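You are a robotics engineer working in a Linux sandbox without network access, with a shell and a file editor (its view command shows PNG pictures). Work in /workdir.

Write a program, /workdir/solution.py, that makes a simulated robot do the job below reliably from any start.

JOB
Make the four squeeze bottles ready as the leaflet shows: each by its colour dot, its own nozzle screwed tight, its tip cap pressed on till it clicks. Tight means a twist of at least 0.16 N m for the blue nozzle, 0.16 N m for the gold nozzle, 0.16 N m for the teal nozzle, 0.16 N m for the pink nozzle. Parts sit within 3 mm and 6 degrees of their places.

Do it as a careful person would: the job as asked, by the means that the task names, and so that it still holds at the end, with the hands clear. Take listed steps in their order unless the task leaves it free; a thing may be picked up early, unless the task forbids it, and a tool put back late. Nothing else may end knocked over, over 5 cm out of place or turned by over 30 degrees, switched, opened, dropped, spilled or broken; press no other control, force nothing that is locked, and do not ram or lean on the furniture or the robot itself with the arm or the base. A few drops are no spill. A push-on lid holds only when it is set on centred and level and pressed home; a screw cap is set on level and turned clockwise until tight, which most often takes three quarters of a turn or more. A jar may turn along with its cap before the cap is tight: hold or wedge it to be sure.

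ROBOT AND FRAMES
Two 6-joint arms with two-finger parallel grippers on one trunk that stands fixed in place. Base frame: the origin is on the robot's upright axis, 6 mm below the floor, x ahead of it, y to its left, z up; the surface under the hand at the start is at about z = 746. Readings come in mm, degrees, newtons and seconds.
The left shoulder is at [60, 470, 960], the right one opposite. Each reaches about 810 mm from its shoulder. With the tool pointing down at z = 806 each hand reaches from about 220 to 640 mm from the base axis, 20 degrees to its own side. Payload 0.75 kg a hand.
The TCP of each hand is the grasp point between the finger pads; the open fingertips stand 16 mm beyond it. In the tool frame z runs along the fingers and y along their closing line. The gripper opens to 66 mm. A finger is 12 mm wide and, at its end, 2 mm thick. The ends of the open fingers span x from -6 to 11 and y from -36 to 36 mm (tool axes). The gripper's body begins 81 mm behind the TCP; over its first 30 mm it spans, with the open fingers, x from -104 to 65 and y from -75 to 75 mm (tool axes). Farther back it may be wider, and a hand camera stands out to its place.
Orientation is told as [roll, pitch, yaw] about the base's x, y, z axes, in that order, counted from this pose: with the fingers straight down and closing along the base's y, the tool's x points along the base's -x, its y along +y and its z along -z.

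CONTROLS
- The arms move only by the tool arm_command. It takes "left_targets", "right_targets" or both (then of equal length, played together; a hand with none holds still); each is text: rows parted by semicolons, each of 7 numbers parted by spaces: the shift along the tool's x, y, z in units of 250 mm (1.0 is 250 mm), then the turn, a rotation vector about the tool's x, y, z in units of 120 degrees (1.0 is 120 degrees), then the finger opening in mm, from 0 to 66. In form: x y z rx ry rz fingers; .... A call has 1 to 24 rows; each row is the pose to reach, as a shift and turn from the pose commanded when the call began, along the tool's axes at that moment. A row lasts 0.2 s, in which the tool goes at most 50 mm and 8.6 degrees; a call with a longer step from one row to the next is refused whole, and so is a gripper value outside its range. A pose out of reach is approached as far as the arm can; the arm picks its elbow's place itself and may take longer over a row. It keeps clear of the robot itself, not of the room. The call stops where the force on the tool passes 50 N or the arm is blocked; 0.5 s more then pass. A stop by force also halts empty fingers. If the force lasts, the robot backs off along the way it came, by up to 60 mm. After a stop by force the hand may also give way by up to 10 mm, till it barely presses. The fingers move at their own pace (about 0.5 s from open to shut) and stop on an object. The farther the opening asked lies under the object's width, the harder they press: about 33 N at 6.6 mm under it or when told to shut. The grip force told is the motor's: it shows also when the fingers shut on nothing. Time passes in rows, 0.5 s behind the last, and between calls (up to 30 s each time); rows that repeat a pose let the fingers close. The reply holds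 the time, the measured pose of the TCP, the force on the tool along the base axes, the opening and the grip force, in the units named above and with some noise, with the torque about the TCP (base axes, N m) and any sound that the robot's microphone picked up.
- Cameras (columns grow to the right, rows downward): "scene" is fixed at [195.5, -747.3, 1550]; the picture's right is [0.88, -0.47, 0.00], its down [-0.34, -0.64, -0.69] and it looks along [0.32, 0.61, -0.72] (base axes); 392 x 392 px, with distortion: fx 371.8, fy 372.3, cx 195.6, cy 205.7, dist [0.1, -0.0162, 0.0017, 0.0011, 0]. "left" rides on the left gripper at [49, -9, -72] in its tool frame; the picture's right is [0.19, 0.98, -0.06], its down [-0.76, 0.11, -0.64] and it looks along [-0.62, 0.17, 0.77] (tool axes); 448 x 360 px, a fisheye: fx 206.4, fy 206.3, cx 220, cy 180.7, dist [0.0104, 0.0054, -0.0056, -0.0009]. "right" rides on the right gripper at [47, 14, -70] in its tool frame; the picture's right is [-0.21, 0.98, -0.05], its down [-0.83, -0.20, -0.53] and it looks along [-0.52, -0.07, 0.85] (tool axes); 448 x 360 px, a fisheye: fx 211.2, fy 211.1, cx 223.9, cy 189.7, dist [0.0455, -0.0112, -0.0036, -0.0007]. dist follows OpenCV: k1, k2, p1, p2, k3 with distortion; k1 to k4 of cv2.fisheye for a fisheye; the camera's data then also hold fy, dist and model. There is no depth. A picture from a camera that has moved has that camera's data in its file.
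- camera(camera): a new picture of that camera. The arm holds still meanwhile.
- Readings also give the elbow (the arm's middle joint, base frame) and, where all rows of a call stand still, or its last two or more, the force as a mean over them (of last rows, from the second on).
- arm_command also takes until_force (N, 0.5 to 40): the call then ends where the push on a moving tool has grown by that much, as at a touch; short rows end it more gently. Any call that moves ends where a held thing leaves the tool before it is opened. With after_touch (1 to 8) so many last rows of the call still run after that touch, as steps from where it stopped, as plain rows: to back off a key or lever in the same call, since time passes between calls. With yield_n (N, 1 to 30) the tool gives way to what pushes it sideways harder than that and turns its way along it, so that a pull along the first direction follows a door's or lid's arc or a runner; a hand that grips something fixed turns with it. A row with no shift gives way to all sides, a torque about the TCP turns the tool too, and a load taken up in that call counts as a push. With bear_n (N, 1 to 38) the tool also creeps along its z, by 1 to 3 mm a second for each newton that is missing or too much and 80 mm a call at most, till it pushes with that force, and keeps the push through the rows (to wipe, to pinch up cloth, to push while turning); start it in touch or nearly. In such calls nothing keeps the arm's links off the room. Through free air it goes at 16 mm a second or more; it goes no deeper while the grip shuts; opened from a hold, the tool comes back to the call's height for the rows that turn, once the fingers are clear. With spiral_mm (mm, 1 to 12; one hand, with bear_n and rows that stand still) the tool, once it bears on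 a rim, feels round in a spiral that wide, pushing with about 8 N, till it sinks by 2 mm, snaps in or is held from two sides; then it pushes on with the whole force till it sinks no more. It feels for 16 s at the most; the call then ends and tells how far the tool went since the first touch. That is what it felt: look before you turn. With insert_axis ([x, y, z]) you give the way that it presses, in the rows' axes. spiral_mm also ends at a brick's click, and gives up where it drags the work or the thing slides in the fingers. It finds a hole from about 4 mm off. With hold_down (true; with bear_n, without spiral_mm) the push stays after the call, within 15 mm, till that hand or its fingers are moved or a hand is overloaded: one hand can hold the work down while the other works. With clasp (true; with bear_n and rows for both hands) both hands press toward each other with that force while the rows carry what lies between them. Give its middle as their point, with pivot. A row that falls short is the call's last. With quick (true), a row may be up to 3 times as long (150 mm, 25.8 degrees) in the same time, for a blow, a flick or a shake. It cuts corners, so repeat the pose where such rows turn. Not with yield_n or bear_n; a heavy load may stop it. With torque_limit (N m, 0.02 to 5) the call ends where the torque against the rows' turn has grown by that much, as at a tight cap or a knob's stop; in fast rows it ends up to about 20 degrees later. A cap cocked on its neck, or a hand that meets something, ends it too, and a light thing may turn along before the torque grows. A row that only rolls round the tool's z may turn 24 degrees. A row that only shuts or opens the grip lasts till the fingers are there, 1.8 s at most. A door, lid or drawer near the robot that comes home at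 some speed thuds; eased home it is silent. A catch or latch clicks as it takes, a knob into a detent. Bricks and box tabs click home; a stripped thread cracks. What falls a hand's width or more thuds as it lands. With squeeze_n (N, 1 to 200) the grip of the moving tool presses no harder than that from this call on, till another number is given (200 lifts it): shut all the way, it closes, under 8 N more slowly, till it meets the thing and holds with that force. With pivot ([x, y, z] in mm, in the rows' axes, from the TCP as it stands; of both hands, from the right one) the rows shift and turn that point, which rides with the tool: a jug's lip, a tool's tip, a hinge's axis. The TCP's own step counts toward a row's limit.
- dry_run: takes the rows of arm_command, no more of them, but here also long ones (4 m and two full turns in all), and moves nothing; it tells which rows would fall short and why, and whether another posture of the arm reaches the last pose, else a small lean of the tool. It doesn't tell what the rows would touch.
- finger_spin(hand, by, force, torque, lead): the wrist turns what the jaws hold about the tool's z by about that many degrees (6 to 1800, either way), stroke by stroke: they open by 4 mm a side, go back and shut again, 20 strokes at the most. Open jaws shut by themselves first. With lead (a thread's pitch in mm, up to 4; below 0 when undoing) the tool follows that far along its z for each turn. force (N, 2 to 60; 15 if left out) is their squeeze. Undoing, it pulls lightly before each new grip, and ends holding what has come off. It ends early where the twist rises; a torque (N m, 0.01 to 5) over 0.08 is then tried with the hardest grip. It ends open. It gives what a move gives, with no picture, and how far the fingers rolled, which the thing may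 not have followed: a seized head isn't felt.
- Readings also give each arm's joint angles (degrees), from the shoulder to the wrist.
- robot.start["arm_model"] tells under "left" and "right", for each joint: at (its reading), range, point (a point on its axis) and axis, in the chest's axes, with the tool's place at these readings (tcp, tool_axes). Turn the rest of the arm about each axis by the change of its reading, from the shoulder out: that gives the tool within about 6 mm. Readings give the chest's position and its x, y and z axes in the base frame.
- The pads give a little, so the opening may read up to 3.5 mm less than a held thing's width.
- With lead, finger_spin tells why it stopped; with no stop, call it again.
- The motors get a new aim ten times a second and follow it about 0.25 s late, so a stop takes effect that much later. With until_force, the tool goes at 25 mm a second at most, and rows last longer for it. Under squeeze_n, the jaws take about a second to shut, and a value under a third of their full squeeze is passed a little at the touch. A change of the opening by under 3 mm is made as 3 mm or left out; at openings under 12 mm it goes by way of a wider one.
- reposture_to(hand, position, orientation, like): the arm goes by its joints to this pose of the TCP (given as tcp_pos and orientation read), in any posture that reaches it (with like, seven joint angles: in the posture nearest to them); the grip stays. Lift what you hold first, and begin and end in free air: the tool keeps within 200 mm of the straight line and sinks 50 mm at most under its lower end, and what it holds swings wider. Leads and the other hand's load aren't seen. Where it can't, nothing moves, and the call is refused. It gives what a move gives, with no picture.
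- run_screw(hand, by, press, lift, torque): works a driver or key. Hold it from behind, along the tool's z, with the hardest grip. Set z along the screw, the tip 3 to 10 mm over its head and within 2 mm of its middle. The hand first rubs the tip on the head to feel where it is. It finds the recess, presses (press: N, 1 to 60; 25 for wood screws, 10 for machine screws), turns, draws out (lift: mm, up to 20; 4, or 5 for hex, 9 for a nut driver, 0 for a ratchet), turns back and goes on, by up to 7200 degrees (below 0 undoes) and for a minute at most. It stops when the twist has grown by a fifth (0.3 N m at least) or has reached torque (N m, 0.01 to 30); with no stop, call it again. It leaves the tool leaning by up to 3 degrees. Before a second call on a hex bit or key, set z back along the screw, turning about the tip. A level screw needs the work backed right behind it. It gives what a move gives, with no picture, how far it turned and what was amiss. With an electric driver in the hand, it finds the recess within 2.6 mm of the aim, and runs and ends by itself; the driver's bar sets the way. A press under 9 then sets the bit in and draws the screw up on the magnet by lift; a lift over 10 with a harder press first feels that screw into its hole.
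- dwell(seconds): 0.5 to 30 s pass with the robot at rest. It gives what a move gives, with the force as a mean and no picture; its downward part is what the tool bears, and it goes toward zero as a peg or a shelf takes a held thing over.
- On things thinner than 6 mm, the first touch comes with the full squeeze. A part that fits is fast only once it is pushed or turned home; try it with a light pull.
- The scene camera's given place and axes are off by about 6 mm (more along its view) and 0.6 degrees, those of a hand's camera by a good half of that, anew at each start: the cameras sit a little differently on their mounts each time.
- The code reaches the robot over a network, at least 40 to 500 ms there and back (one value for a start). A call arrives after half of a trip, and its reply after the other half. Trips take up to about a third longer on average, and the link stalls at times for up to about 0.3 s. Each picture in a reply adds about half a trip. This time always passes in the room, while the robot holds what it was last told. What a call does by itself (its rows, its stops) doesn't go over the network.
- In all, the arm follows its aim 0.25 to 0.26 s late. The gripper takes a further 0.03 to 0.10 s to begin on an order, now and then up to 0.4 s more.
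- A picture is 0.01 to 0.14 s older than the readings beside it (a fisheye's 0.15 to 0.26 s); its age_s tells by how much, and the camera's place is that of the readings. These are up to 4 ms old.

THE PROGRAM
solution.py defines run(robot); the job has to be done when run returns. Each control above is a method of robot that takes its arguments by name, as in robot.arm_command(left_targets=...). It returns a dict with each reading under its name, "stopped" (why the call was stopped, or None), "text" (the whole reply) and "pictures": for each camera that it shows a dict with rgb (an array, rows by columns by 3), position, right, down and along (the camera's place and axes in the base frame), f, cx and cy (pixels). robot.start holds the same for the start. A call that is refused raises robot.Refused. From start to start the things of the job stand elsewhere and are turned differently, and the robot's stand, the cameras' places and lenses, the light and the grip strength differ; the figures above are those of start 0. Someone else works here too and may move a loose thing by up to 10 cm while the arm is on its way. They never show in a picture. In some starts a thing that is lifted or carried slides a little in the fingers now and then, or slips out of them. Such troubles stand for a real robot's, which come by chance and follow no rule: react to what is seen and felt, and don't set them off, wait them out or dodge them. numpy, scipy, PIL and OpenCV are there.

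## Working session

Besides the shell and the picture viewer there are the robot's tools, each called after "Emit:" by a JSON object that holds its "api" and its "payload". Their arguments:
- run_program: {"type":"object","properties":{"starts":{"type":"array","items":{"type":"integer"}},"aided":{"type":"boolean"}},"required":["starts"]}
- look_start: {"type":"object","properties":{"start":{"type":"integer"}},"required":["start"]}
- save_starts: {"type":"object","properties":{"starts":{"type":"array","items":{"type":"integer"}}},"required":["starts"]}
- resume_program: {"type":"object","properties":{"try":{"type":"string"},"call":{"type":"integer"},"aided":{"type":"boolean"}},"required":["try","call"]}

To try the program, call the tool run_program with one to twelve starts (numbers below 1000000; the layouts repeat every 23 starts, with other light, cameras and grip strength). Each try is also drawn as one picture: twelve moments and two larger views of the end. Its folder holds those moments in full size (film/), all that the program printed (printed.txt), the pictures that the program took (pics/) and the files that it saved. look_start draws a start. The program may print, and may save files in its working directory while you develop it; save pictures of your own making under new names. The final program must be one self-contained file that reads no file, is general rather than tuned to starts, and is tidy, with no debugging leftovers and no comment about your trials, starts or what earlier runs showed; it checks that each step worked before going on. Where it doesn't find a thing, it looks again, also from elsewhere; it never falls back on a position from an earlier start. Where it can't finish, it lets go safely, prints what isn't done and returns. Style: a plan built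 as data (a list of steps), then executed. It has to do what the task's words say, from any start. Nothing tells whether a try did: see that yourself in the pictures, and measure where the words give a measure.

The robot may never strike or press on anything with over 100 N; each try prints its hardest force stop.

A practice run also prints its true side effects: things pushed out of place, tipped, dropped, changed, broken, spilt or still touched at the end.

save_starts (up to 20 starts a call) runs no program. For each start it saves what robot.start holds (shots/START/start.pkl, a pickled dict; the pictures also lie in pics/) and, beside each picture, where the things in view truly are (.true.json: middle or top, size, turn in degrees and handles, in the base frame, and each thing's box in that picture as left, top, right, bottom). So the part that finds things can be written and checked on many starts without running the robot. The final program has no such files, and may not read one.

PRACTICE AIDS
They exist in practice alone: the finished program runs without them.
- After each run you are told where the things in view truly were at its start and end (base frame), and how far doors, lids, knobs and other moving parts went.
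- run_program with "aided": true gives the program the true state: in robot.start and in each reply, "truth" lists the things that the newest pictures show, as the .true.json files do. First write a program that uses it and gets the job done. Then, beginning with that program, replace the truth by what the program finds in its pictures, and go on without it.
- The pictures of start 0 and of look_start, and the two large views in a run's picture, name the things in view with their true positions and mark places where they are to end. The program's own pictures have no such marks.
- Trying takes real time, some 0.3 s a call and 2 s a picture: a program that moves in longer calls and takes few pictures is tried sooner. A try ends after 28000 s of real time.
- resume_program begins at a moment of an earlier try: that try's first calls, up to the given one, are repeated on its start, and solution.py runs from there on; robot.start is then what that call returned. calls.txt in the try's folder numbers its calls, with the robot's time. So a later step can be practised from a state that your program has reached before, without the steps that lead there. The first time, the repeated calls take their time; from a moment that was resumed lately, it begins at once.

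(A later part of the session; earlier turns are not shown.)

```bash
cd /workdir && cat src/p1*.py src/p2*.py src/p3*.py
```

```text
"""Readies four squeeze bottles: each into its pocket, nozzle screwed tight, tip cap clicked on.

The hands first calibrate themselves on the holder and survey the table. The job is then a list of
steps; every step looks for its part, carries it (with regrasps or a change of hands where reach or
the part's attitude call for it), fits it and checks the result. Units are mm, degrees and newtons.
"""
import itertools
from dataclasses import dataclass, field
from functools import cached_property

import cv2
import numpy as np
from scipy.linalg import block_diag
from scipy.spatial import ConvexHull
from scipy.spatial.transform import Rotation

HANDS = ("left", "right")
COLOURS = ("pink", "teal", "gold", "blue")
UP = np.array([0.0, 0.0, 1.0])


class Setback(Exception):
    """A step did not work out; it may be tried again."""


class NoWay(Setback):
    """An arm cannot get to a place without touching something."""


# ------------------------------------------------------------------------------------------------
# Geometry. Poses are 4 x 4 matrices; all helpers also take stacks of them.
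# ------------------------------------------------------------------------------------------------

def norm(v):
    return np.linalg.norm(v, axis=-1)


def unit(v):
    return v / (norm(v)[..., None] + 1e-12)


def turn(vector):
    vector = np.asarray(vector, float)
    matrices = Rotation.from_rotvec(vector.reshape(-1, 3), degrees=True).as_matrix()
    return matrices.reshape(vector.shape[:-1] + (3, 3))


def turn_vector(matrix):
    return Rotation.from_matrix(matrix.reshape(-1, 3, 3)).as_rotvec(degrees=True).reshape(matrix.shape[:-1])


def about(axis, angle):
    """The rotation about the axis "x", "y" or "z"."""
    k = "xyz".index(axis)
    i, j = (k + 1) % 3, (k + 2) % 3
    angle = np.radians(angle)
    matrix = np.zeros(np.shape(angle) + (3, 3))
    matrix[..., k, k] = 1
    matrix[..., i, i] = matrix[..., j, j] = np.cos(angle)
    matrix[..., j, i] = np.sin(angle)
    matrix[..., i, j] = -np.sin(angle)
    return matrix


def frame(position=(0, 0, 0), rotation=np.eye(3)):
    position = np.asarray(position, float)
    pose = np.zeros(np.broadcast_shapes(position.shape[:-1], rotation.shape[:-2]) + (4, 4))
    pose[..., :3, :3], pose[..., :3, 3], pose[..., 3, 3] = rotation, position, 1
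    return pose


def place(pose):
    return pose[..., :3, 3]


def axes(pose):
    return pose[..., :3, :3]


def inverse(pose):
    back = axes(pose).swapaxes(-1, -2)
    return frame(-(back @ place(pose)[..., None])[..., 0], back)


def carry(pose, points):
    """Rows of points from the pose's frame into the frame that the pose is given in."""
    return np.asarray(points, float) @ axes(pose).swapaxes(-1, -2) + place(pose)[..., None, :]


def shifted(pose, shift):
    return frame(place(pose) + shift, axes(pose))


def nudged(pose, change):
    """The pose shifted by change[:3] and turned by change[3:] about its own origin."""
    return frame(place(pose) + change[..., :3], turn(change[..., 3:]) @ axes(pose))


def gap(pose, other):
    """The nudge that takes other to pose."""
    return np.concatenate([place(pose) - place(other), turn_vector(axes(pose) @ axes(other).swapaxes(-1, -2))], -1)


def heading(v):
    return np.degrees(np.arctan2(v[..., 1], v[..., 0]))


def lean(pose):
    """The angle between the pose's z axis and straight up."""
    return np.degrees(np.arccos(np.clip(pose[..., 2, 2], -1, 1)))


def wrap(angle, period=360):
    return (angle + period / 2) % period - period / 2


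def tool_axes(azimuth, tilt, roll=0):
    """The tool pointing down, rolled about itself, then with its fingers swung towards the azimuth."""
    return about("z", azimuth) @ about("y", np.negative(tilt)) @ about("z", roll) @ about("y", 180)


def grid(*values):
    """All combinations of the values, one to a row."""
    return np.stack(np.meshgrid(*values, indexing="ij"), -1).reshape(-1, len(values)).astype(float)


# ------------------------------------------------------------------------------------------------
# Kinematics
# ------------------------------------------------------------------------------------------------

UPPER_ARM, FOREARM, HAND_LENGTH, ELBOW_CRANK = 305.85, 300.0, 199.7, 11.23

# What the readings miss, and how large each part is expected to be.
ERROR_SIZES = np.concatenate([
    [0.4, 0.3, 0.4, 1.5, 1.5, 1.5],      # zero of each joint
    [0.3, 0.3, 0.3, 0.4, 0.4, 0.3],      # drift of each joint per radian
    [0.3, 0.3, 0.3, 0.3],                # sag of shoulder, elbow, forearm and wrist
    [3.0, 3.0, 3.0, 0.5, 0.5, 0.5],      # place of the arm on the trunk
    [3.0, 3.0, 4.0, 0.35, 0.35, 0.35],   # place of the camera on the hand
])


class Kinematics:
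    """One arm's geometry, with what calibration has learnt about its errors."""

    def __init__(self, shoulder, camera_mount):
        self.shoulder, self.camera_mount = np.array(shoulder, float), camera_mount
        self.errors = np.zeros(len(ERROR_SIZES))

    def links(self, q):
        """The poses of elbow, wrist and tool."""
        waist = about("z", q[..., 0])
        elbow = self.shoulder + UPPER_ARM * (waist @ about("y", q[..., 1] + ELBOW_CRANK))[..., 2]
        forearm = waist @ about("y", q[..., 1] + q[..., 2])
        wrist = frame(elbow + FOREARM * forearm[..., 2], forearm @ about("z", q[..., 3]))
        tool = axes(wrist) @ about("y", q[..., 4]) @ about("z", q[..., 5])
        return frame(elbow, forearm), wrist, frame(place(wrist) + HAND_LENGTH * tool[..., 2], tool)

    def read_pose(self, q):
        return self.links(q)[2]

    def read_joints(self, pose):
        """The joints at which the robot would read this pose; NaN where it is out of reach."""
        wrist = place(pose) - HAND_LENGTH * pose[..., :3, 2] - self.shoulder
        cosine = (norm(wrist) ** 2 - UPPER_ARM ** 2 - FOREARM ** 2) / (2 * UPPER_ARM * FOREARM)
        bend = np.arccos(np.where(np.abs(cosine) < 1.01, np.clip(cosine, -1, 1), np.nan))
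        raised = (np.arctan2(norm(wrist[..., :2]), wrist[..., 2])
                  - np.arctan2(FOREARM * np.sin(bend), UPPER_ARM + FOREARM * np.cos(bend)))
        waist, raised, bend = heading(wrist), np.degrees(raised), np.degrees(bend)
        rest = (about("z", waist) @ about("y", raised + bend)).swapaxes(-1, -2) @ axes(pose)
        return np.stack([waist, raised - ELBOW_CRANK, bend + ELBOW_CRANK, heading(rest[..., 2]), lean(rest),
                         heading(rest[..., 2, :] * [-1, 1, 1])], -1)

    def loads(self, q):
        """The hand's weight on each joint, about 1 where it has its full leverage."""
        elbow, wrist, tool = self.links(q)
        mass = place(wrist) + 100 * tool[..., :3, 2]
        hinges = [(self.shoulder, UP, 500), (self.shoulder, elbow[..., :3, 1], 500), (place(elbow), elbow[..., :3, 1], 300),
                  *((place(wrist), axis, 100) for axis in (wrist[..., :3, 2], wrist[..., :3, 1], tool[..., :3, 2]))]
        return np.stack([np.cross(mass - at, axis)[..., 2] / lever for at, axis, lever in hinges], -1)

    def true_pose(self, q, errors=None):
        errors = self.errors if errors is None else errors
        loads = self.loads(q)
        q = q + errors[..., 0:6] + errors[..., 6:12] * np.radians(q - [0, 30, 70, 0, 60, 0])
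        q[..., 1:5] += errors[..., 12:16] * loads[..., 1:5]
        base = frame(self.shoulder)
        return nudged(base, errors[..., 16:22]) @ inverse(base) @ self.read_pose(q)

    def true_mount(self, errors=None):
        return nudged(self.camera_mount, (self.errors if errors is None else errors)[..., 22:28])

    def joints_for(self, pose):
        """The joint readings at which the tool truly has this pose."""
        q = self.read_joints(pose)
        for _ in range(2):
            q = self.read_joints(pose @ inverse(self.true_pose(q)) @ self.read_pose(q))
        return q


# ------------------------------------------------------------------------------------------------
# Pictures
# ------------------------------------------------------------------------------------------------

# Cross sections of a finger: tool z, its span in x, and its span in y outward from the pad's tip.
FINGER = np.array([[16, -3, 6.5, 0, 1.5], [-30, -22, 16, 3.5, 23], [-42, -29, 26, 4.5, 27], [-76, -27, 22, 6, 28]])
FINGER_LEVELS = (16, 11, 5, -2, -10, -20, -30, -42, -53, -64, -76)


def finger_rings(opening, side, levels):
    """Points round a finger at each of the levels along the tool's z."""
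    sections = np.stack([np.interp(levels, FINGER[::-1, 0], column) for column in FINGER[::-1].T], -1)
    return np.array([grid(np.linspace(x0, x1, 4), side * (opening / 2 + np.array([y0, y1])), [z]) for z, x0, x1, y0, y1 in sections])


def camera_pose(picture):
    rotation = np.array([picture["right"], picture["down"], picture["along"]], float).T
    return frame(picture["position"], turn(turn_vector(rotation)))


def sample(image, pixels, smooth=cv2.INTER_LINEAR):
    pixels = np.asarray(pixels, np.float32)
    if not pixels.size:
        return np.zeros(pixels.shape[:-1] + image.shape[2:], image.dtype)
    flat = pixels.ndim == 2
    values = cv2.remap(image, pixels[None] if flat else pixels, None, smooth)
    return values[0] if flat else values


def fill(mask, pixels, value=1):
    """Paints the convex hull of the pixels."""
    hull = cv2.convexHull(np.clip(pixels, -4000, 4000).astype(np.float32))
    cv2.fillConvexPoly(mask, np.round(hull * 16).astype(np.int32), value, shift=4)


class View:
    """A picture from a hand's fisheye camera, with the state of the hand when it was taken."""

    def __init__(self, picture, kinematics, joints, opening):
        self.kinematics, self.joints, self.opening = kinematics, joints, opening
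        self.focal = np.array([picture["f"], picture["fy"]])
        self.centre = np.array([picture["cx"], picture["cy"]])
        self.lens = np.r_[np.asarray(picture["dist"], float)[::-1], 1]
        self.raw = np.asarray(picture["rgb"], np.uint8)
        self.rgb = cv2.GaussianBlur(self.raw.astype(np.float32), (0, 0), 0.7)
        self.locate()

    def locate(self):
        """Works out where the camera was, and which pixels the fingers and the lens leave free."""
        self.tool = self.kinematics.true_pose(self.joints)
        self.pose = self.tool @ self.kinematics.true_mount()
        hidden = np.zeros(self.raw.shape[:2], np.uint8)
        for side in (-1, 1):
            rings = self.project(carry(self.tool, finger_rings(self.opening, side, FINGER_LEVELS)))
            for pair in zip(rings, rings[1:]):
                fill(hidden, np.vstack(pair))
        self.fingers = hidden
        rows, columns = np.indices(hidden.shape)
        off_axis = np.hypot(columns - self.centre[0], rows - self.centre[1])
        radii = off_axis.astype(int).ravel()
        lit = np.bincount(radii, self.rgb.max(2).ravel() > 25) / np.maximum(np.bincount(radii), 1)
        hidden = hidden | (off_axis > np.flatnonzero(lit > 0.2).max() - 2)
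        self.free = 1 - cv2.dilate(hidden, np.ones((5, 5)), borderType=cv2.BORDER_CONSTANT, borderValue=1)

    @cached_property
    def tints(self):
        """For each colour, how strongly each pixel has it, whatever the light and the colour cast."""
        pixels = self.rgb[::4, ::4][self.free[::4, ::4] > 0]
        brightest = pixels.max(1)
        grey = pixels[(pixels.min(1) > 0.78 * brightest) & (brightest > 70) & (brightest < 245)]
        cast = np.median(grey / grey.mean(1, keepdims=True), 0) if len(grey) > 100 else 1
        r, g, b = cv2.split(self.rgb / np.float32(cast))
        top, low = np.maximum(np.maximum(r, g), b) + 12, np.minimum(np.minimum(r, g), b)
        tints = {"blue": (b - np.maximum(r, g)) / top,
                 "teal": (np.minimum(g, 1.15 * b) - r) / top,
                 "pink": np.minimum(r - g, 3 * (b - g)) / top,
                 "gold": np.minimum(np.minimum(r, g) - b, 4 * g - 1.7 * r) / (g + 12),
                 "white": 0.5 * low / top + low / 300}
        return {name: np.maximum(tint, 0) for name, tint in tints.items()}

    def project(self, points):
        local = (points - place(self.pose)) @ axes(self.pose)
        off = np.hypot(local[..., 0], local[..., 1]) + 1e-9
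        angle = np.arctan2(off, local[..., 2])
        bent = angle * np.polyval(self.lens, np.minimum(angle, 1.4) ** 2)
        return local[..., :2] * (bent / off)[..., None] * self.focal + self.centre

    def rays(self, pixels):
        flat = (np.asarray(pixels, float) - self.centre) / self.focal
        angle = bent = norm(flat)
        for _ in range(6):
            angle = bent / np.polyval(self.lens, np.minimum(angle, 1.4) ** 2)
        return np.concatenate([unit(flat) * np.sin(angle)[..., None], np.cos(angle)[..., None]], -1) @ axes(self.pose).T

    def on_level(self, pixels, height):
        """Where the pixels' rays meet a level plane; very far off for rays that do not."""
        rays = self.rays(pixels)
        return place(self.pose) + rays * ((height - self.pose[2, 3]) / np.minimum(rays[..., 2], -1e-3))[..., None]

    def sees(self, points, mask=None):
        return sample(self.free if mask is None else mask, self.project(points), cv2.INTER_NEAREST) > 0

    def across(self, spot, shift, angle):
        """A spread for fits to this view alone, which hardly tells how far away the spot is."""
        ray = unit(spot - place(self.pose))
        spread = np.diag([shift] * 3 + [angle] * 3).astype(float)
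        spread[:3, :3] -= (shift - 0.15) * np.outer(ray, ray)
        return spread

    def without(self, clouds):
        """The free pixels, less those that the hulls of the point clouds cover."""
        mask = self.free.copy()
        for points in clouds:
            ahead = unit(points - place(self.pose)) @ self.pose[:3, 2] > 0.1
            if ahead.sum() > 2:
                fill(mask, self.project(points[ahead]), 0)
        return mask


@dataclass
class Fit:
    """A shape's pose as fitted to edges."""
    pose: np.ndarray
    information: np.ndarray
    hits: float      # edge points that lie where the shape puts them
    tried: int       # edge points that were in sight

    @property
    def quality(self):
        return self.hits / (self.tried + 4)

    @property
    def sure(self):
        return self.hits > 25 and self.quality > 0.45

    @property
    def refuted(self):
        """Whether the place was well in sight, and the shape is not there."""
        return self.tried > 20 and self.quality < 0.27


def find_edges(shape, pose, view, reach, free, offset):
    """Searches across the shape's outline; gives its points, the edges found, their normals and weights."""
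    points, outward, along, kinds = shape.outline(carry(inverse(pose), [place(view.pose)])[0])
    pixels, outer, onward = view.project(carry(pose, np.stack([points, points + 0.1 * outward, points + 0.1 * along]))) + offset
    normals = unit((onward - pixels)[:, ::-1] * [1, -1])
    normals *= np.sign(np.sum(normals * (outer - pixels), 1))[:, None]
    steps = np.arange(-reach - 2.5, reach + 2.6, 0.5)
    lines = pixels[:, None] + steps[:, None] * normals[:, None]
    clear = sample(free, lines, cv2.INTER_NEAREST) > 0
    middle = len(steps) // 2
    in_sight = clear[:, middle - 2:middle + 3].all(1)
    slope, merit = shape.edge_signal(view, lines, kinds)
    best = 1 + (merit * slope * clear[:, 4:-4])[:, 1:-1].argmax(1)
    rows = np.arange(len(best))
    for _ in range(2):
        best = np.clip(best + np.stack([slope[rows, best + k] for k in (-1, 0, 1)]).argmax(0) - 1, 1, slope.shape[1] - 2)
    before, peak, after = (slope[rows, best + k] for k in (-1, 0, 1))
    across = steps[best + 4] + 0.25 * np.clip((before - after) / np.minimum(before - 2 * peak + after, -1e-6), -2, 2)
    weight = np.clip(peak * merit[rows, best] / 6 - 0.4, 0, 1) * (peak >= np.maximum(before, after))
    return tuple(a[in_sight] for a in (points, pixels + across[:, None] * normals, normals, weight))


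def fit_shape(shape, pose, views, spread, reaches=(4, 3, 2, 1.5), masks=None, expected=None):
    """Moves the shape onto its edges in the views.

    spread holds the directions (columns, as nudges) in which the pose may leave the expected one,
    each as long as is usual; six numbers stand for the base axes.
    """
    spread = np.diag(spread) if np.ndim(spread) == 1 else spread
    prior = np.linalg.inv(spread @ spread.T)
    expected = pose if expected is None else expected
    masks = masks or [view.free for view in views]
    trials = np.vstack([np.zeros(6), 0.01 * np.eye(6)])
    zooms = np.array([view.focal[0] / norm(place(pose) - place(view.pose)) for view in views])     # pixels per mm
    # Views never agree exactly, so each of several may be off by a little in the picture.
    offsets, slack = np.zeros((len(views), 2)), np.repeat(0.4 + 0.5 * zooms, 2) if len(views) > 1 else np.full(2, 1e-3)
    prior = block_diag(prior, np.diag(slack ** -2))
    for reach in reaches:
        edges = [find_edges(shape, pose, view, reach, mask, offset) for view, mask, offset in zip(views, masks, offsets)]
        found = np.concatenate([weight for *_, weight in edges])
        by_offset = block_diag(*(normals for _, _, normals, _ in edges))
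        for tolerance in (reach, reach / 2, reach / 3.5):
            poses = nudged(pose, trials)
            misses = np.hstack([np.sum((view.project(carry(poses, points)) + offset - pixels) * normals, -1)
                                for view, offset, (points, pixels, normals, _) in zip(views, offsets, edges)])
            slopes = np.vstack([(misses[1:] - misses[0]) / 0.01, by_offset.T])
            weight = found / (1 + (misses[0] / tolerance) ** 2) ** 2 / 0.4 ** 2
            information = slopes * weight @ slopes.T
            step = np.linalg.solve(information + prior, slopes * weight @ misses[0] + prior @ np.r_[gap(pose, expected), offsets.ravel()])
            pose, offsets = nudged(pose, -step[:6]), offsets - step[6:].reshape(-1, 2)
    leeway = np.repeat(np.hypot(0.75, 0.35 * zooms), [len(weight) for *_, weight in edges])
    return Fit(pose, information[:6, :6], np.sum(found * np.exp(-(misses[0] / leeway) ** 2)), len(found))
```

```bash
cd /workdir && cat src/p6*.py src/p7*.py
```

```text
# ------------------------------------------------------------------------------------------------
# Moving an arm
# ------------------------------------------------------------------------------------------------

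WIDE_OPEN = 66.0
LIGHT_GRIP, FULL_GRIP = 17, 200
JOINT_LOW = np.array([-110, -60, 30, -168, 12, -168])
JOINT_HIGH = np.array([110, 68, 165, 168, 122, 168])

# Balls (x, y, z, radius; tool axes) that cover the gripper's rail, camera, bracket, motor and wrist.
GRIPPER_BALLS = np.vstack([grid([-15, 5], np.linspace(-65, 65, 10), [-87], [15]),
                           grid([25, 40, 55], [-13, 0, 13], [-83], [14]),
                           grid([-50, -66, -82, -98], [-10, 10], [-112], [19]),
                           grid([-50, -75, -95], [0], [-125], [24]),
                           grid([0], [0], [-125, -150, -175, -200], [40])])


def joint_room(q):
    """How far the joints are inside the range that is used, the bracket clear of the forearm; else negative."""
    forearm = -(about("y", q[..., 4]) @ about("z", q[..., 5]))[..., 2, :]
    bracket = np.degrees(np.arccos(forearm @ [-0.8, 0, 0.59])) - 28
    return np.nan_to_num(np.minimum(np.minimum(q - JOINT_LOW, JOINT_HIGH - q).min(-1), bracket), nan=-999)


def joint_travel(q, other):
    return norm((q - other) * [1, 1, 0.7, 0.5, 0.5, 0.3])


class Arm:
    """One arm. Each joint lags its aim by a sag and a dead band, which the aims sent make up for."""

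    IDLE_BAND = np.array([0.17, 0.36, 0.34, 0.18, 0.21, 0.19])
    LOAD_BAND = np.array([0, 0.8, 0.08, 0, 0, 0])
    LOAD_SAG = np.array([0, 1.42, 0.36, 0.49, 0.13, 0])
    LEARNING_RATE = np.array([0.15, 0.2, 0.1, 0.06, 0.06, 0.06])
    STIFFNESS = np.array([2.0, 4.6, 5.0, 1.0, 1.5, 0.2])     # N m per degree

    def __init__(self, robot, side):
        self.robot, self.side, self.reply = robot, side, robot.start
        model = robot.start["arm_model"][side]
        shoulder = np.add(robot.start["chest position"], model["point"][1])
        low, high = np.delete(model["range"], 2, 0).T     # the third of the listed joints is fixed
        self.stops = np.maximum(low + 0.5, JOINT_LOW - 10), high - 0.5
        self.picture = robot.start["pictures"][side]
        self.kinematics = Kinematics(shoulder, inverse(self.read_pose) @ camera_pose(self.picture))
        self.outward = np.sign(shoulder[1])
        self.aim = self.joints
        self.extra_sag, self.extra_band = np.zeros(6), np.zeros(6)
        self.asked_opening, self.sounds = WIDE_OPEN, ""
        self.home = self.kinematics.read_joints(frame([330, shoulder[1], 1020], tool_axes(0, 0)))
        self.load, self.grip = None, None      # the part in the hand, and its pose in the tool's frame

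    def reading(self, name):
        return np.array(self.reply[f"{self.side}_{name}"], float)

    @property
    def read_pose(self):
        rotation = Rotation.from_euler("xyz", self.reading("orientation"), degrees=True).as_matrix()
        return frame(self.reading("tcp_pos"), rotation @ about("y", 180))

    @property
    def joints(self):
        return self.kinematics.read_joints(self.read_pose)

    @property
    def pose(self):
        return self.kinematics.true_pose(self.joints)

    @property
    def opening(self):
        return float(self.reading("grip_width"))

    @property
    def clicked(self):
        return "snap" in self.sounds or "click" in self.sounds

    def height_over(self, target):
        return self.pose[2, 3] - target[2, 3]

    def look(self):
        reply = self.robot.camera(camera=self.side)
        self.picture = reply["pictures"][self.side]
        self.sounds += str(reply.get("heard") or "")
        return View(self.picture, self.kinematics, self.joints, self.opening)

    def balls(self, q, opening):
        """Centres and radii of balls that cover fingers, gripper and forearm, for each row of joints."""
        fingers = np.vstack([finger_rings(opening, side, FINGER_LEVELS).reshape(-1, 3) for side in (-1, 1)])
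        forearm = carry(self.kinematics.links(q)[1], grid([0], [0], [-40, -80, -120, -160]))
        centres = np.concatenate([carry(self.kinematics.true_pose(q), np.vstack([fingers, GRIPPER_BALLS[:, :3]])), forearm], 1)
        return centres, np.r_[np.zeros(len(fingers)), GRIPPER_BALLS[:, 3], np.full(4, 36)]

    def block(self, q):
        return Block(self.kinematics.true_pose(q) @ frame([-22, 0, -110]), np.array([92, 78, 130]))

    def facing(self, spot, distance, rotation):
        """The tool pose that has the spot in the open part of the camera's picture."""
        ahead = place(self.kinematics.true_mount()) + np.multiply.outer(distance, [-0.12, 0, 0.99])
        return frame(spot - (rotation @ ahead[..., None])[..., 0], rotation)

    def take_reply(self, reply):
        self.reply = reply
        self.sounds += str(reply.get("heard") or "")
        if reply["stopped"] or "out of reach" in reply["text"]:
            self.aim = self.joints
            raise Setback(reply["stopped"] or f"the {self.side} arm has fallen short")

    def between(self, waypoints, shift, angle):
        """Rows of joints from the first waypoint through the others, in which the tool takes steps up to that long."""
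        rows = []
        for a, b in zip(waypoints, waypoints[1:]):
            poses = self.kinematics.read_pose(np.linspace(a, b, 21))
            change = gap(poses[1:], poses[:-1])
            rows.append(np.linspace(a, b, int(20 * max(norm(change[:, :3]).max() / shift, norm(change[:, 3:]).max() / angle)) + 2)[1:])
        return np.vstack(rows)

    def play(self, aims, **options):
        """Goes through the aims in rows, which count from the last aim and end a millimetre or two astray."""
        aims = self.between([self.aim, *aims], 48, 8.3)
        for batch in np.split(aims, range(24, len(aims), 24)):
            steps = inverse(self.kinematics.read_pose(self.aim)) @ self.kinematics.read_pose(batch)
            rows = np.c_[place(steps) / 250, turn_vector(axes(steps)) / 120, np.full(len(steps), self.asked_opening)]
            targets = "; ".join(" ".join(f"{number:.6f}" for number in row) for row in rows)
            self.aim = batch[-1]
            self.take_reply(self.robot.arm_command(**{f"{self.side}_targets": targets}, **options))

    def aim_at(self, aim):
        """Gives the joints an aim near where they are, exactly."""
        aim = np.clip(aim, *self.stops)
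        pose = self.kinematics.read_pose(aim)
        orientation = Rotation.from_matrix(axes(pose) @ about("y", 180)).as_euler("xyz", degrees=True)
        try:
            reply = self.robot.reposture_to(hand=self.side, position=place(pose).tolist(), orientation=orientation.tolist(),
                                            like=self.reading("joint angles").tolist())
        except self.robot.Refused:
            return self.play([aim])
        self.aim = aim
        self.take_reply(reply)

    def aims_for(self, q, ways):
        """The aims that bring the joints to q, each coming from below (1), from above (-1) or standing there (0)."""
        loads = self.kinematics.loads(q)
        return q + ways * (self.IDLE_BAND + self.LOAD_BAND * np.abs(loads) + self.extra_band) - self.LOAD_SAG * loads - self.extra_sag

    def swing(self, waypoints):
        """Goes by the joints through the waypoints, slowing down at the end."""
        waypoints = np.vstack([self.joints, *waypoints])
        waypoints = waypoints[np.r_[True, True, joint_travel(waypoints[2:], waypoints[1:-1]) > 0]]
        path = np.vstack([self.joints, self.between(waypoints, *((30, 5) if self.load else (42, 7)))])
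        path = np.insert(path, -1, (path[-2] + 2 * path[-1]) / 3, 0)
        aims = self.aims_for(path[1:], np.clip(np.diff(path, axis=0) / 0.06, -1, 1))
        for rows in np.array_split(np.arange(len(aims)), len(aims) // 23 + 1):
            self.ease_off()
            self.play(aims[rows])
            if norm(gap(self.read_pose, self.kinematics.read_pose(path[rows[-1] + 1])) / np.repeat([25, 6], 3)) > 1:
                raise Setback(f"the {self.side} arm has left its way")
        self.rest()

    def rest(self):
        self.take_reply(self.robot.dwell(seconds=0.5))

    def step(self, q):
        """A short, exact move; gives the way that each joint goes."""
        ways = np.clip((q - self.joints) / 0.04, -1, 1)
        self.aim_at(self.aims_for(q, ways))
        return ways

    def trace(self, poses, leeway=0.7):
        """Follows closely spaced poses in steps, each as long as keeps the tool within the leeway of them."""
        path = self.kinematics.joints_for(poses)
        if joint_room(path).min() < -8 or np.abs(np.diff(np.vstack([self.joints, path]), axis=0)).max() > 40:
            raise Setback(f"the {self.side} arm cannot reach there")
        start = 0
        for end in range(2, len(poses)):
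            straight = self.kinematics.true_pose(np.linspace(path[start], path[end], end - start + 1))
            if norm(place(straight) - place(poses[start:end + 1])).max() > leeway:
                start = end - 1
                self.step(path[start])
        return self.step(path[-1])

    def slide(self, target, free=True):
        """Goes straight to the target and comes to rest. Through free air this also updates sag and dead band."""
        ways = self.trace(nudged(self.pose, np.linspace(0, 1, 13)[:, None] * gap(target, self.pose)))
        self.rest()
        if free:
            miss = self.LEARNING_RATE * np.clip(self.joints - self.kinematics.joints_for(target), -0.6, 0.6)
            self.extra_sag = np.clip(self.extra_sag + miss, -0.6, 0.6)
            self.extra_band = np.clip(self.extra_band - miss * ways, -0.9 * self.IDLE_BAND, 1.5 * self.IDLE_BAND)

    def settle(self, target, tolerance=0.6):
        """Homes in on the target."""
        for attempt in range(5):
            change = gap(target, self.pose)
            if norm(change[:3]) < tolerance + 0.15 * attempt and norm(change[3:]) < 1.0:
                return
            self.slide(target)

    def lower(self, target, contact):
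        """Goes down on the target in steps, expecting to touch from that height on; gives the height reached."""
        steps = np.arange(0, self.height_over(target), 4) if contact == np.inf else contact + np.array([7, 2.5, -0.5, -3.5, -7, -12, -20, -30])
        for height in np.unique(np.maximum(steps, 0))[::-1]:
            self.slide(shifted(target, height * UP), free=height > contact)
            if height < contact and self.height_over(target) > height + 2.5:
                break
        return self.height_over(target)

    def press(self, pushes, done):
        """Pushes down, with one force and sideways shift after the other, until done; then eases off."""
        line, trim = self.pose, 0
        levers = (self.kinematics.read_pose(self.joints + 0.01 * np.eye(6)) - self.read_pose)[:, 2, 3] / np.radians(10)
        for force, shift in pushes:
            if done():
                break
            on_line = self.kinematics.joints_for(shifted(line, self.height_over(line) * UP + shift))
            trim += 0.7 * (on_line - self.joints)
            self.aim_at(self.aims_for(on_line, -np.clip(levers / 0.03, -1, 1)) + trim - force * levers / self.STIFFNESS)
            self.rest()
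        self.ease_off()

    def ease_off(self):
        """Gives the arm the aim that just keeps it where it is."""
        self.aim_at(self.aims_for(self.joints, 0))

    def twist(self, samples=1):
        """The torque that the joints feel against a clockwise turn, their own friction included."""
        readings = [self.reading("ft_torque")[2]]
        while len(readings) < samples:
            self.rest()
            readings.append(self.reading("ft_torque")[2])
        return np.mean(readings)

    def set_fingers(self, opening, squeeze=FULL_GRIP):
        self.asked_opening = opening
        self.play([self.aim] * 2, squeeze_n=squeeze)


# ------------------------------------------------------------------------------------------------
# What is known about the table and the things on it
# ------------------------------------------------------------------------------------------------

BOARD = 9.0
MAP_CORNER, MAP_CELL, MAP_SIZE = np.array([150, -750]), 3, (250, 500)
ROBOT_BLOCKS = [Block(frame([-20, 0, 770]), np.array([202, 592, 66])),
                Block(frame([60, 470, 900]), np.array([80, 80, 90]), 80),
                Block(frame([60, -470, 900]), np.array([80, 80, 90]), 80)]


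def stereo_points(view, other):
    """The corners seen in two views from nearby places, in space."""
    greys = [cv2.cvtColor(each.raw, cv2.COLOR_RGB2GRAY) for each in (view, other)]
    greys = [cv2.addWeighted(grey, 1.5, cv2.GaussianBlur(grey, (0, 0), 8), -1.5, 128) for grey in greys]
    corners = cv2.goodFeaturesToTrack(greys[0], 600, 0.02, 4, mask=cv2.erode(view.free, np.ones((13, 13))))
    if corners is None:
        return np.zeros((0, 3))
    rays = view.rays(corners[:, 0])
    guess = other.project(place(view.pose) + 450 * rays).astype(np.float32).reshape(-1, 1, 2)
    moved, tracked, _ = cv2.calcOpticalFlowPyrLK(*greys, corners, guess, winSize=(11, 11), maxLevel=2,
                                                 flags=cv2.OPTFLOW_USE_INITIAL_FLOW)
    second, base = other.rays(moved[:, 0]), place(other.pose) - place(view.pose)
    normal = np.cross(rays, second)
    depth = np.sum(np.cross(base, second) * normal, 1) / (norm(normal) ** 2 + 1e-12)
    return (place(view.pose) + depth[:, None] * rays)[(tracked[:, 0] > 0) & (np.abs(unit(normal) @ base) < 4) & (depth > 100)]


def find_leaflet(points, table):
    """A block for the printed sheet that leans back on its stand, from points in space; None if there is none."""
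    points = points[(np.abs(points - [800, 0, table + 175]) < [350, 650, 135]).all(1)]
    best = (25, None)
    for rotation in about("z", np.arange(-60, 60.0))[:, None] @ about("y", np.arange(10, 45, 2)):
        for depths, each in zip(rotation[..., 0] @ points.T, rotation):
            counts, _ = np.histogram(depths, np.arange(-700, 1400, 5))
            counts = counts[1:] + counts[:-1]
            if counts.max() > best[0]:
                best = (counts.max(), each, 5 * counts.argmax() - 695)
    if best[1] is None:
        return None
    _, rotation, depth = best
    local = points @ rotation
    local = local[np.abs(local[:, 0] - depth) < 8]
    local = local[(norm(local[:, None] - local) < 100).sum(1) > len(local) / 25]
    depth = np.median(local[:, 0])
    low = np.array([depth, local[:, 1].min() - 30, (table - depth * rotation[2, 0]) / rotation[2, 2]])
    high = np.array([depth + 120, local[:, 1].max() + 30, local[:, 2].max() + 30])
    return Block(frame(rotation @ (low + high) / 2, rotation), (high - low) / 2)


class FilledHolder:
    """The holder's top face and the solid that stands in it, as one shape."""

    def __init__(self, top, solid):
        self.top, self.solid = top, solid

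    def outline(self, eye):
        *border, kinds = self.top.outline(eye)
        shown = np.all([piece.met_at(eye, border[0]) > 1 for piece in self.solid.pieces], 0)
        return [np.concatenate([own[shown], other]) for own, other in zip((*border, -1 - kinds), self.solid.outline(eye))]

    def edge_signal(self, view, lines, kinds):
        return np.where(kinds[:, None] < 0, self.top.edge_signal(view, lines, -1 - kinds),
                        self.solid.edge_signal(view, lines, np.maximum(kinds, 0)))


class Scene:
    def __init__(self, arms):
        self.arms = arms
        self.holder = Calibration([arm.kinematics for arm in arms])
        self.parts, self.leaflet = {}, None
        self.dots = COLOURS                        # in their order along the holder
        self.relief = np.full(MAP_SIZE, 115.0)     # until the parts are found, a bottle may stand anywhere
        self.flat = np.zeros(MAP_SIZE)
        self.sides = np.array([-450.0, 450.0])     # far out to either side, where no part has been seen, furniture may stand

    @property
    def table(self):
        return self.holder.table

    @staticmethod
    def cells(points):
        index = np.clip(np.round((points[..., :2] - MAP_CORNER) / MAP_CELL), 0, np.subtract(MAP_SIZE, 1)).astype(int)
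        return index[..., 0], index[..., 1]

    def ground(self, points):
        return self.table + self.relief[self.cells(points)]

    def holder_block(self):
        shape = self.holder.shape
        return Block(shifted(self.holder.pose, -shape.height / 2 * UP), shape.half + [2, 2, shape.height / 2])

    def stack(self, colour):
        """The seated parts of a colour, from the bottle up."""
        return [self.parts[kind, colour] for kind in KINDS if self.parts[kind, colour].seated]

    def seat(self, part):
        """The part's pose in its place."""
        pocket = self.holder.shape.pockets[self.dots.index(part.colour)]
        return self.holder.pose @ frame(pocket + (part.SEAT * part.scale - part.sunk) * UP)

    def blocks(self, without=()):
        held = [arm.load for arm in self.arms]
        blocks = [piece.block(part.pose) for part in self.parts.values() for piece in part.shape.pieces
                  if part.pose is not None and part not in without and part not in held]
        if self.holder.pose is not None and self.holder not in without:
            blocks.append(self.holder_block())
        blocks += [Block(frame([880, side + 400 * np.sign(side), 1000]), np.array([400, 400, 600])) for side in self.sides]
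        return blocks + ROBOT_BLOCKS + ([self.leaflet] if self.leaflet else [])

    def clearance(self, arm, q, opening, without=(), floor_error=0.0, laden=False, other_parked=True):
        """How far the hand stays from everything, up to 40 mm, for each row of joints."""
        centres, radii = arm.balls(q, opening)
        if laden and arm.load:
            balls = arm.load.balls()
            centres = np.concatenate([centres, carry(arm.kinematics.true_pose(q) @ arm.grip, balls[:, :3])], 1)
            radii = np.r_[radii, balls[:, 3]]
        above = centres[..., 2] - radii - self.ground(centres) - floor_error
        room = np.minimum((above + 8 * ((above > 0) & (radii == 0))).min(1), 40)     # fingers may graze the table
        hands = [other.block(other.home if other_parked else other.joints) for other in self.arms if other is not arm]
        middle = centres.mean(1)
        spread = (norm(centres - middle[:, None]) + radii).max(1)
        for block in self.blocks(without) + hands:
            near = block.distance(middle) - spread < room
            low = (centres[near, :, 2] - radii < block.cloud()[:, 2].max() + 40).any(0)
            room[near] = np.minimum(room[near], (block.distance(centres[near][:, low]) - radii[low]).min(1, initial=40))
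        return room

    def map_ground(self, views):
        """Tells the wooden boards from the grey table, and notes how far each spot is from a step."""
        spots = grid(*[corner + MAP_CELL * np.arange(size) for corner, size in zip(MAP_CORNER, MAP_SIZE)], [self.table + BOARD])
        spots = spots.reshape(*MAP_SIZE, 3)
        votes, weights = np.zeros(MAP_SIZE), np.zeros(MAP_SIZE)
        for view in views:
            weight = view.sees(spots, view.without(block.cloud(5) for block in self.blocks())) * (300 / norm(spots - place(view.pose))) ** 4
            votes += weight * np.sign(sample(view.tints["gold"], view.project(spots)) - 0.1)
            weights += weight
        wood = cv2.morphologyEx((votes > 0).astype(np.uint8), cv2.MORPH_OPEN, np.ones((7, 7)))
        wood = cv2.morphologyEx(wood, cv2.MORPH_CLOSE, np.ones((11, 11)))
        boards = np.zeros(MAP_SIZE, np.uint8)
        for contour in cv2.findContours(wood, cv2.RETR_EXTERNAL, cv2.CHAIN_APPROX_SIMPLE)[0]:
            if cv2.contourArea(contour) * MAP_CELL ** 2 > 100 ** 2:
                fill(boards, cv2.boxPoints(cv2.minAreaRect(contour)))
        self.relief = BOARD * boards
        even = (cv2.morphologyEx(boards, cv2.MORPH_GRADIENT, np.ones((3, 3))) == 0) & (cv2.dilate(weights, np.ones((15, 15))) > 0.1)
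        self.flat = MAP_CELL * cv2.distanceTransform(even.astype(np.uint8), cv2.DIST_L2, 5)

    def read_dots(self, views):
        dots = carry(self.holder.pose, self.holder.shape.dots)
        votes = {colour: sum(view.sees(dots) * sample(view.tints[colour], view.project(dots)) for view in views) for colour in COLOURS}
        self.dots = max(itertools.permutations(COLOURS), key=lambda order: sum(votes[colour][k] for k, colour in enumerate(order)))

    def solid(self, parts, pose):
        """Parts that are on their seats as one shape in the pose's frame, among what stands around them."""
        back = inverse(pose)
        own, around = [], [Piece(carry(back, self.holder_block().cloud()), "wood")]
        for colour in COLOURS:
            stack = self.stack(colour)
            for part in stack:
                shown = part.shape.pieces if part is stack[-1] else part.shape.pieces[:-1]
                (own if part in parts else around).extend(Piece(carry(back @ part.pose, piece.corners), piece.colour) for piece in shown)
        return Solid(own, around)

    def past_loads(self, view):
        """The pixels that neither the fingers nor what they hold cover."""
        return view.without(carry(arm.load.pose, 1.1 * arm.load.shape.corners) for arm in self.arms if arm.load)

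    def fit_holder(self, views, play, guess):
        seated = [part for part in self.parts.values() if part.seated]
        shape = FilledHolder(self.holder.shape, self.solid(seated, self.holder.pose)) if seated else self.holder.shape
        return fit_shape(shape, guess, views, [play, play, 0.5, 0.1, 0.1, 0.4 * play], (8, 5, 3, 2, 1.5), [self.past_loads(view) for view in views])

    def track_holder(self, views, play, guess=None):
        """Follows the holder and what stands in it from where it was, or from a guess; gives the fit."""
        holder = self.holder
        fit = self.fit_holder(views, play, holder.pose if guess is None else guess)
        if fit.sure:
            holder.pose = frame([*place(fit.pose)[:2], holder.pose[2, 3]], about("z", heading(fit.pose[:3, 0])))
        for part in self.parts.values():
            if part.seated:
                part.pose = self.seat(part)
        return fit

    def fit_stack(self, colour, view, play, lift=0):
        """Fits the seated parts of a colour, in the frame of the top one, to one view."""
        stack = self.stack(colour)
        pose = stack[-1].pose
        return fit_shape(self.solid(stack, pose), shifted(pose, lift), [view], view.across(place(pose), play, 0.05), (6, 4, 2, 1.5), [self.past_loads(view)])

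    def sight_stack(self, colour, view):
        """Follows the holder in a close view; gives how far off its seat that view shows the top of the colour's stack."""
        holder, stack = self.track_holder([view], 1.5), self.stack(colour)
        fit = self.fit_stack(colour, view, 1) if stack else None
        if stack and fit.quality > 0.32 and (fit.sure or not holder.refuted):
            return place(fit.pose) - place(stack[-1].pose)
        if holder.refuted or stack and (fit.refuted or not holder.sure):
            raise Setback(f"the {colour} pocket is not where it was")
        return np.zeros(3)

    def holder_leads(self, views):
        """The holder's last pose, and those suggested by patches that lie as far apart as the dots of their colours."""
        dots, guesses = self.holder.shape.dots, [self.holder.pose]
        for view in views:
            spots = [[view.on_level(middle, self.holder.pose[2, 3]) for _, middle in patches(view, colour)] for colour in self.dots]
            for i, j in itertools.combinations(range(4), 2):
                for a, b in itertools.product(spots[i], spots[j]):
                    guess = frame(a, about("z", heading(b - a))) @ frame(-dots[i])
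                    changes = gap(guess, np.array(guesses))
                    if abs(norm(b - a) - norm(dots[j] - dots[i])) < 4 and norm(changes[0]) < 170 and norm(changes).min() > 3:
                        guesses.append(guess)
        return guesses

    def open_to(self, view, spot, without):
        """The pixels in which nothing known stands in front of the spot."""
        eye = place(view.pose)
        clouds = [carry(part.pose, piece.corners) for part in self.parts.values() for piece in part.shape.pieces
                  if part not in without and part.pose is not None and norm(place(part.pose) - eye) < norm(spot - eye)]
        if self.holder_block().distance(np.linspace(eye, spot, 20)).argmin() < 19:
            clouds.append(self.holder_block().cloud(5))
        return view.without(clouds)

    def strayed(self, views):
        """The loose parts that the views show to have left their places."""
        for part in self.parts.values():
            if part.pose is not None and not part.seated:
                spot = place(part.pose)
                near = [view for view in views if norm(place(view.pose) - spot) < 200 + 8 * part.radius]
                if near and fit_shape(part.shape, part.pose, near, [3, 3, 2, 4, 4, 10], (6, 4, 2, 1.5),
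                                      [self.open_to(view, spot, [part]) for view in near]).refuted:
                    yield part

    def may_lie(self, part, pose):
        """Whether the part can rest there: on the table, on a board, on the holder or askew on its seat."""
        on_holder = self.holder_block().distance(carry(pose, part.shape.corners)).min() < 6
        return (-5 < part.floor(pose) - self.table < (self.holder.shape.height if on_holder else BOARD) + 6
                or norm(place(pose) - place(self.seat(part))) < part.radius + part.ENTRY / 2)

    def perches(self, part):
        """Poses in which the part sits askew on its seat, as a list of one lead; empty if the seat is not there yet."""
        ways = about("z", np.arange(0, 360, 60))
        poses = nudged(self.seat(part), np.c_[0.45 * part.radius * ways[..., 0] + part.ENTRY / 3 * UP, 18 * ways[..., 1]])
        return [poses] if len(self.stack(part.colour)) == KINDS.index(type(part)) else []

    def fit_loose(self, part, views, guesses):
        """The best fit from any of the guesses to the nearest views that show the place; None if there is no likely one."""
        spot = place(guesses[0])
        nearest = sorted((view for view in views if view.sees(spot[None])[0]), key=lambda view: norm(place(view.pose) - spot))
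        masks = {view: self.open_to(view, spot, [part]) for view in nearest[:8]}
        used = [view for view in masks if view.sees(spot[None], masks[view])[0]][:4]
        fits = [fit_shape(part.shape, guess, used, [8, 8, 5, 12, 12, 20], (8, 5, 3, 2, 1.5), [masks[view] for view in used])
                for guess in guesses if len(used) > 1]
        return max((fit for fit in fits if fit.quality > 0.2 and self.may_lie(part, fit.pose)), key=lambda fit: fit.hits, default=None)

    def search(self, part, views, allowed=lambda spot: True):
        """Notes where the views show a part that is thought loose, or that they do not; tells whether they do."""
        holder, block = self.holder, self.holder_block()
        alike = [carry(other.pose, 1.1 * other.shape.corners) for other in self.parts.values()
                 if other.colour == part.colour and other is not part and other.pose is not None]
        alike += [self.leaflet.cloud(7)[:49]] if self.leaflet else []
        on_table = leads(part, views, [view.without(alike + [block.cloud(5)]) for view in views], self.table + BOARD / 2,
                         lambda spot: 170 < spot[0] < 880 and abs(spot[1]) < 750 and allowed(spot))
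        on_holder = leads(part, views, [view.without(alike) for view in views], holder.pose[2, 3],
                          lambda spot: block.distance(spot) < part.top and allowed(spot))
        guesses = [distinct(likely, 4) for likely in on_table[:8] + on_holder[:3]] + self.perches(part)
        fits = sorted(filter(None, (self.fit_loose(part, views, each) for each in guesses)), key=lambda fit: -fit.quality)[:2]
        fits = [self.fit_loose(part, views, part.variants(fit.pose)) for fit in fits if fit.quality > fits[0].quality - 0.2]
        fits = [fit for fit in fits if fit and fit.quality > 0.42]
        part.pose = part.at_rest(max(fits, key=lambda fit: fit.quality).pose) if fits else None
        if fits and lean(part.pose) < 6 and norm(gap(part.pose, self.seat(part))[:3] / [3, 3, 8]) < 1:
            part.pose, part.seated = self.seat(part), True
        if fits and part.pose[0, 3] > 350:
            self.sides = np.array([min(self.sides[0], part.pose[1, 3] - 130), max(self.sides[1], part.pose[1, 3] + 130)])
        return bool(fits)
```

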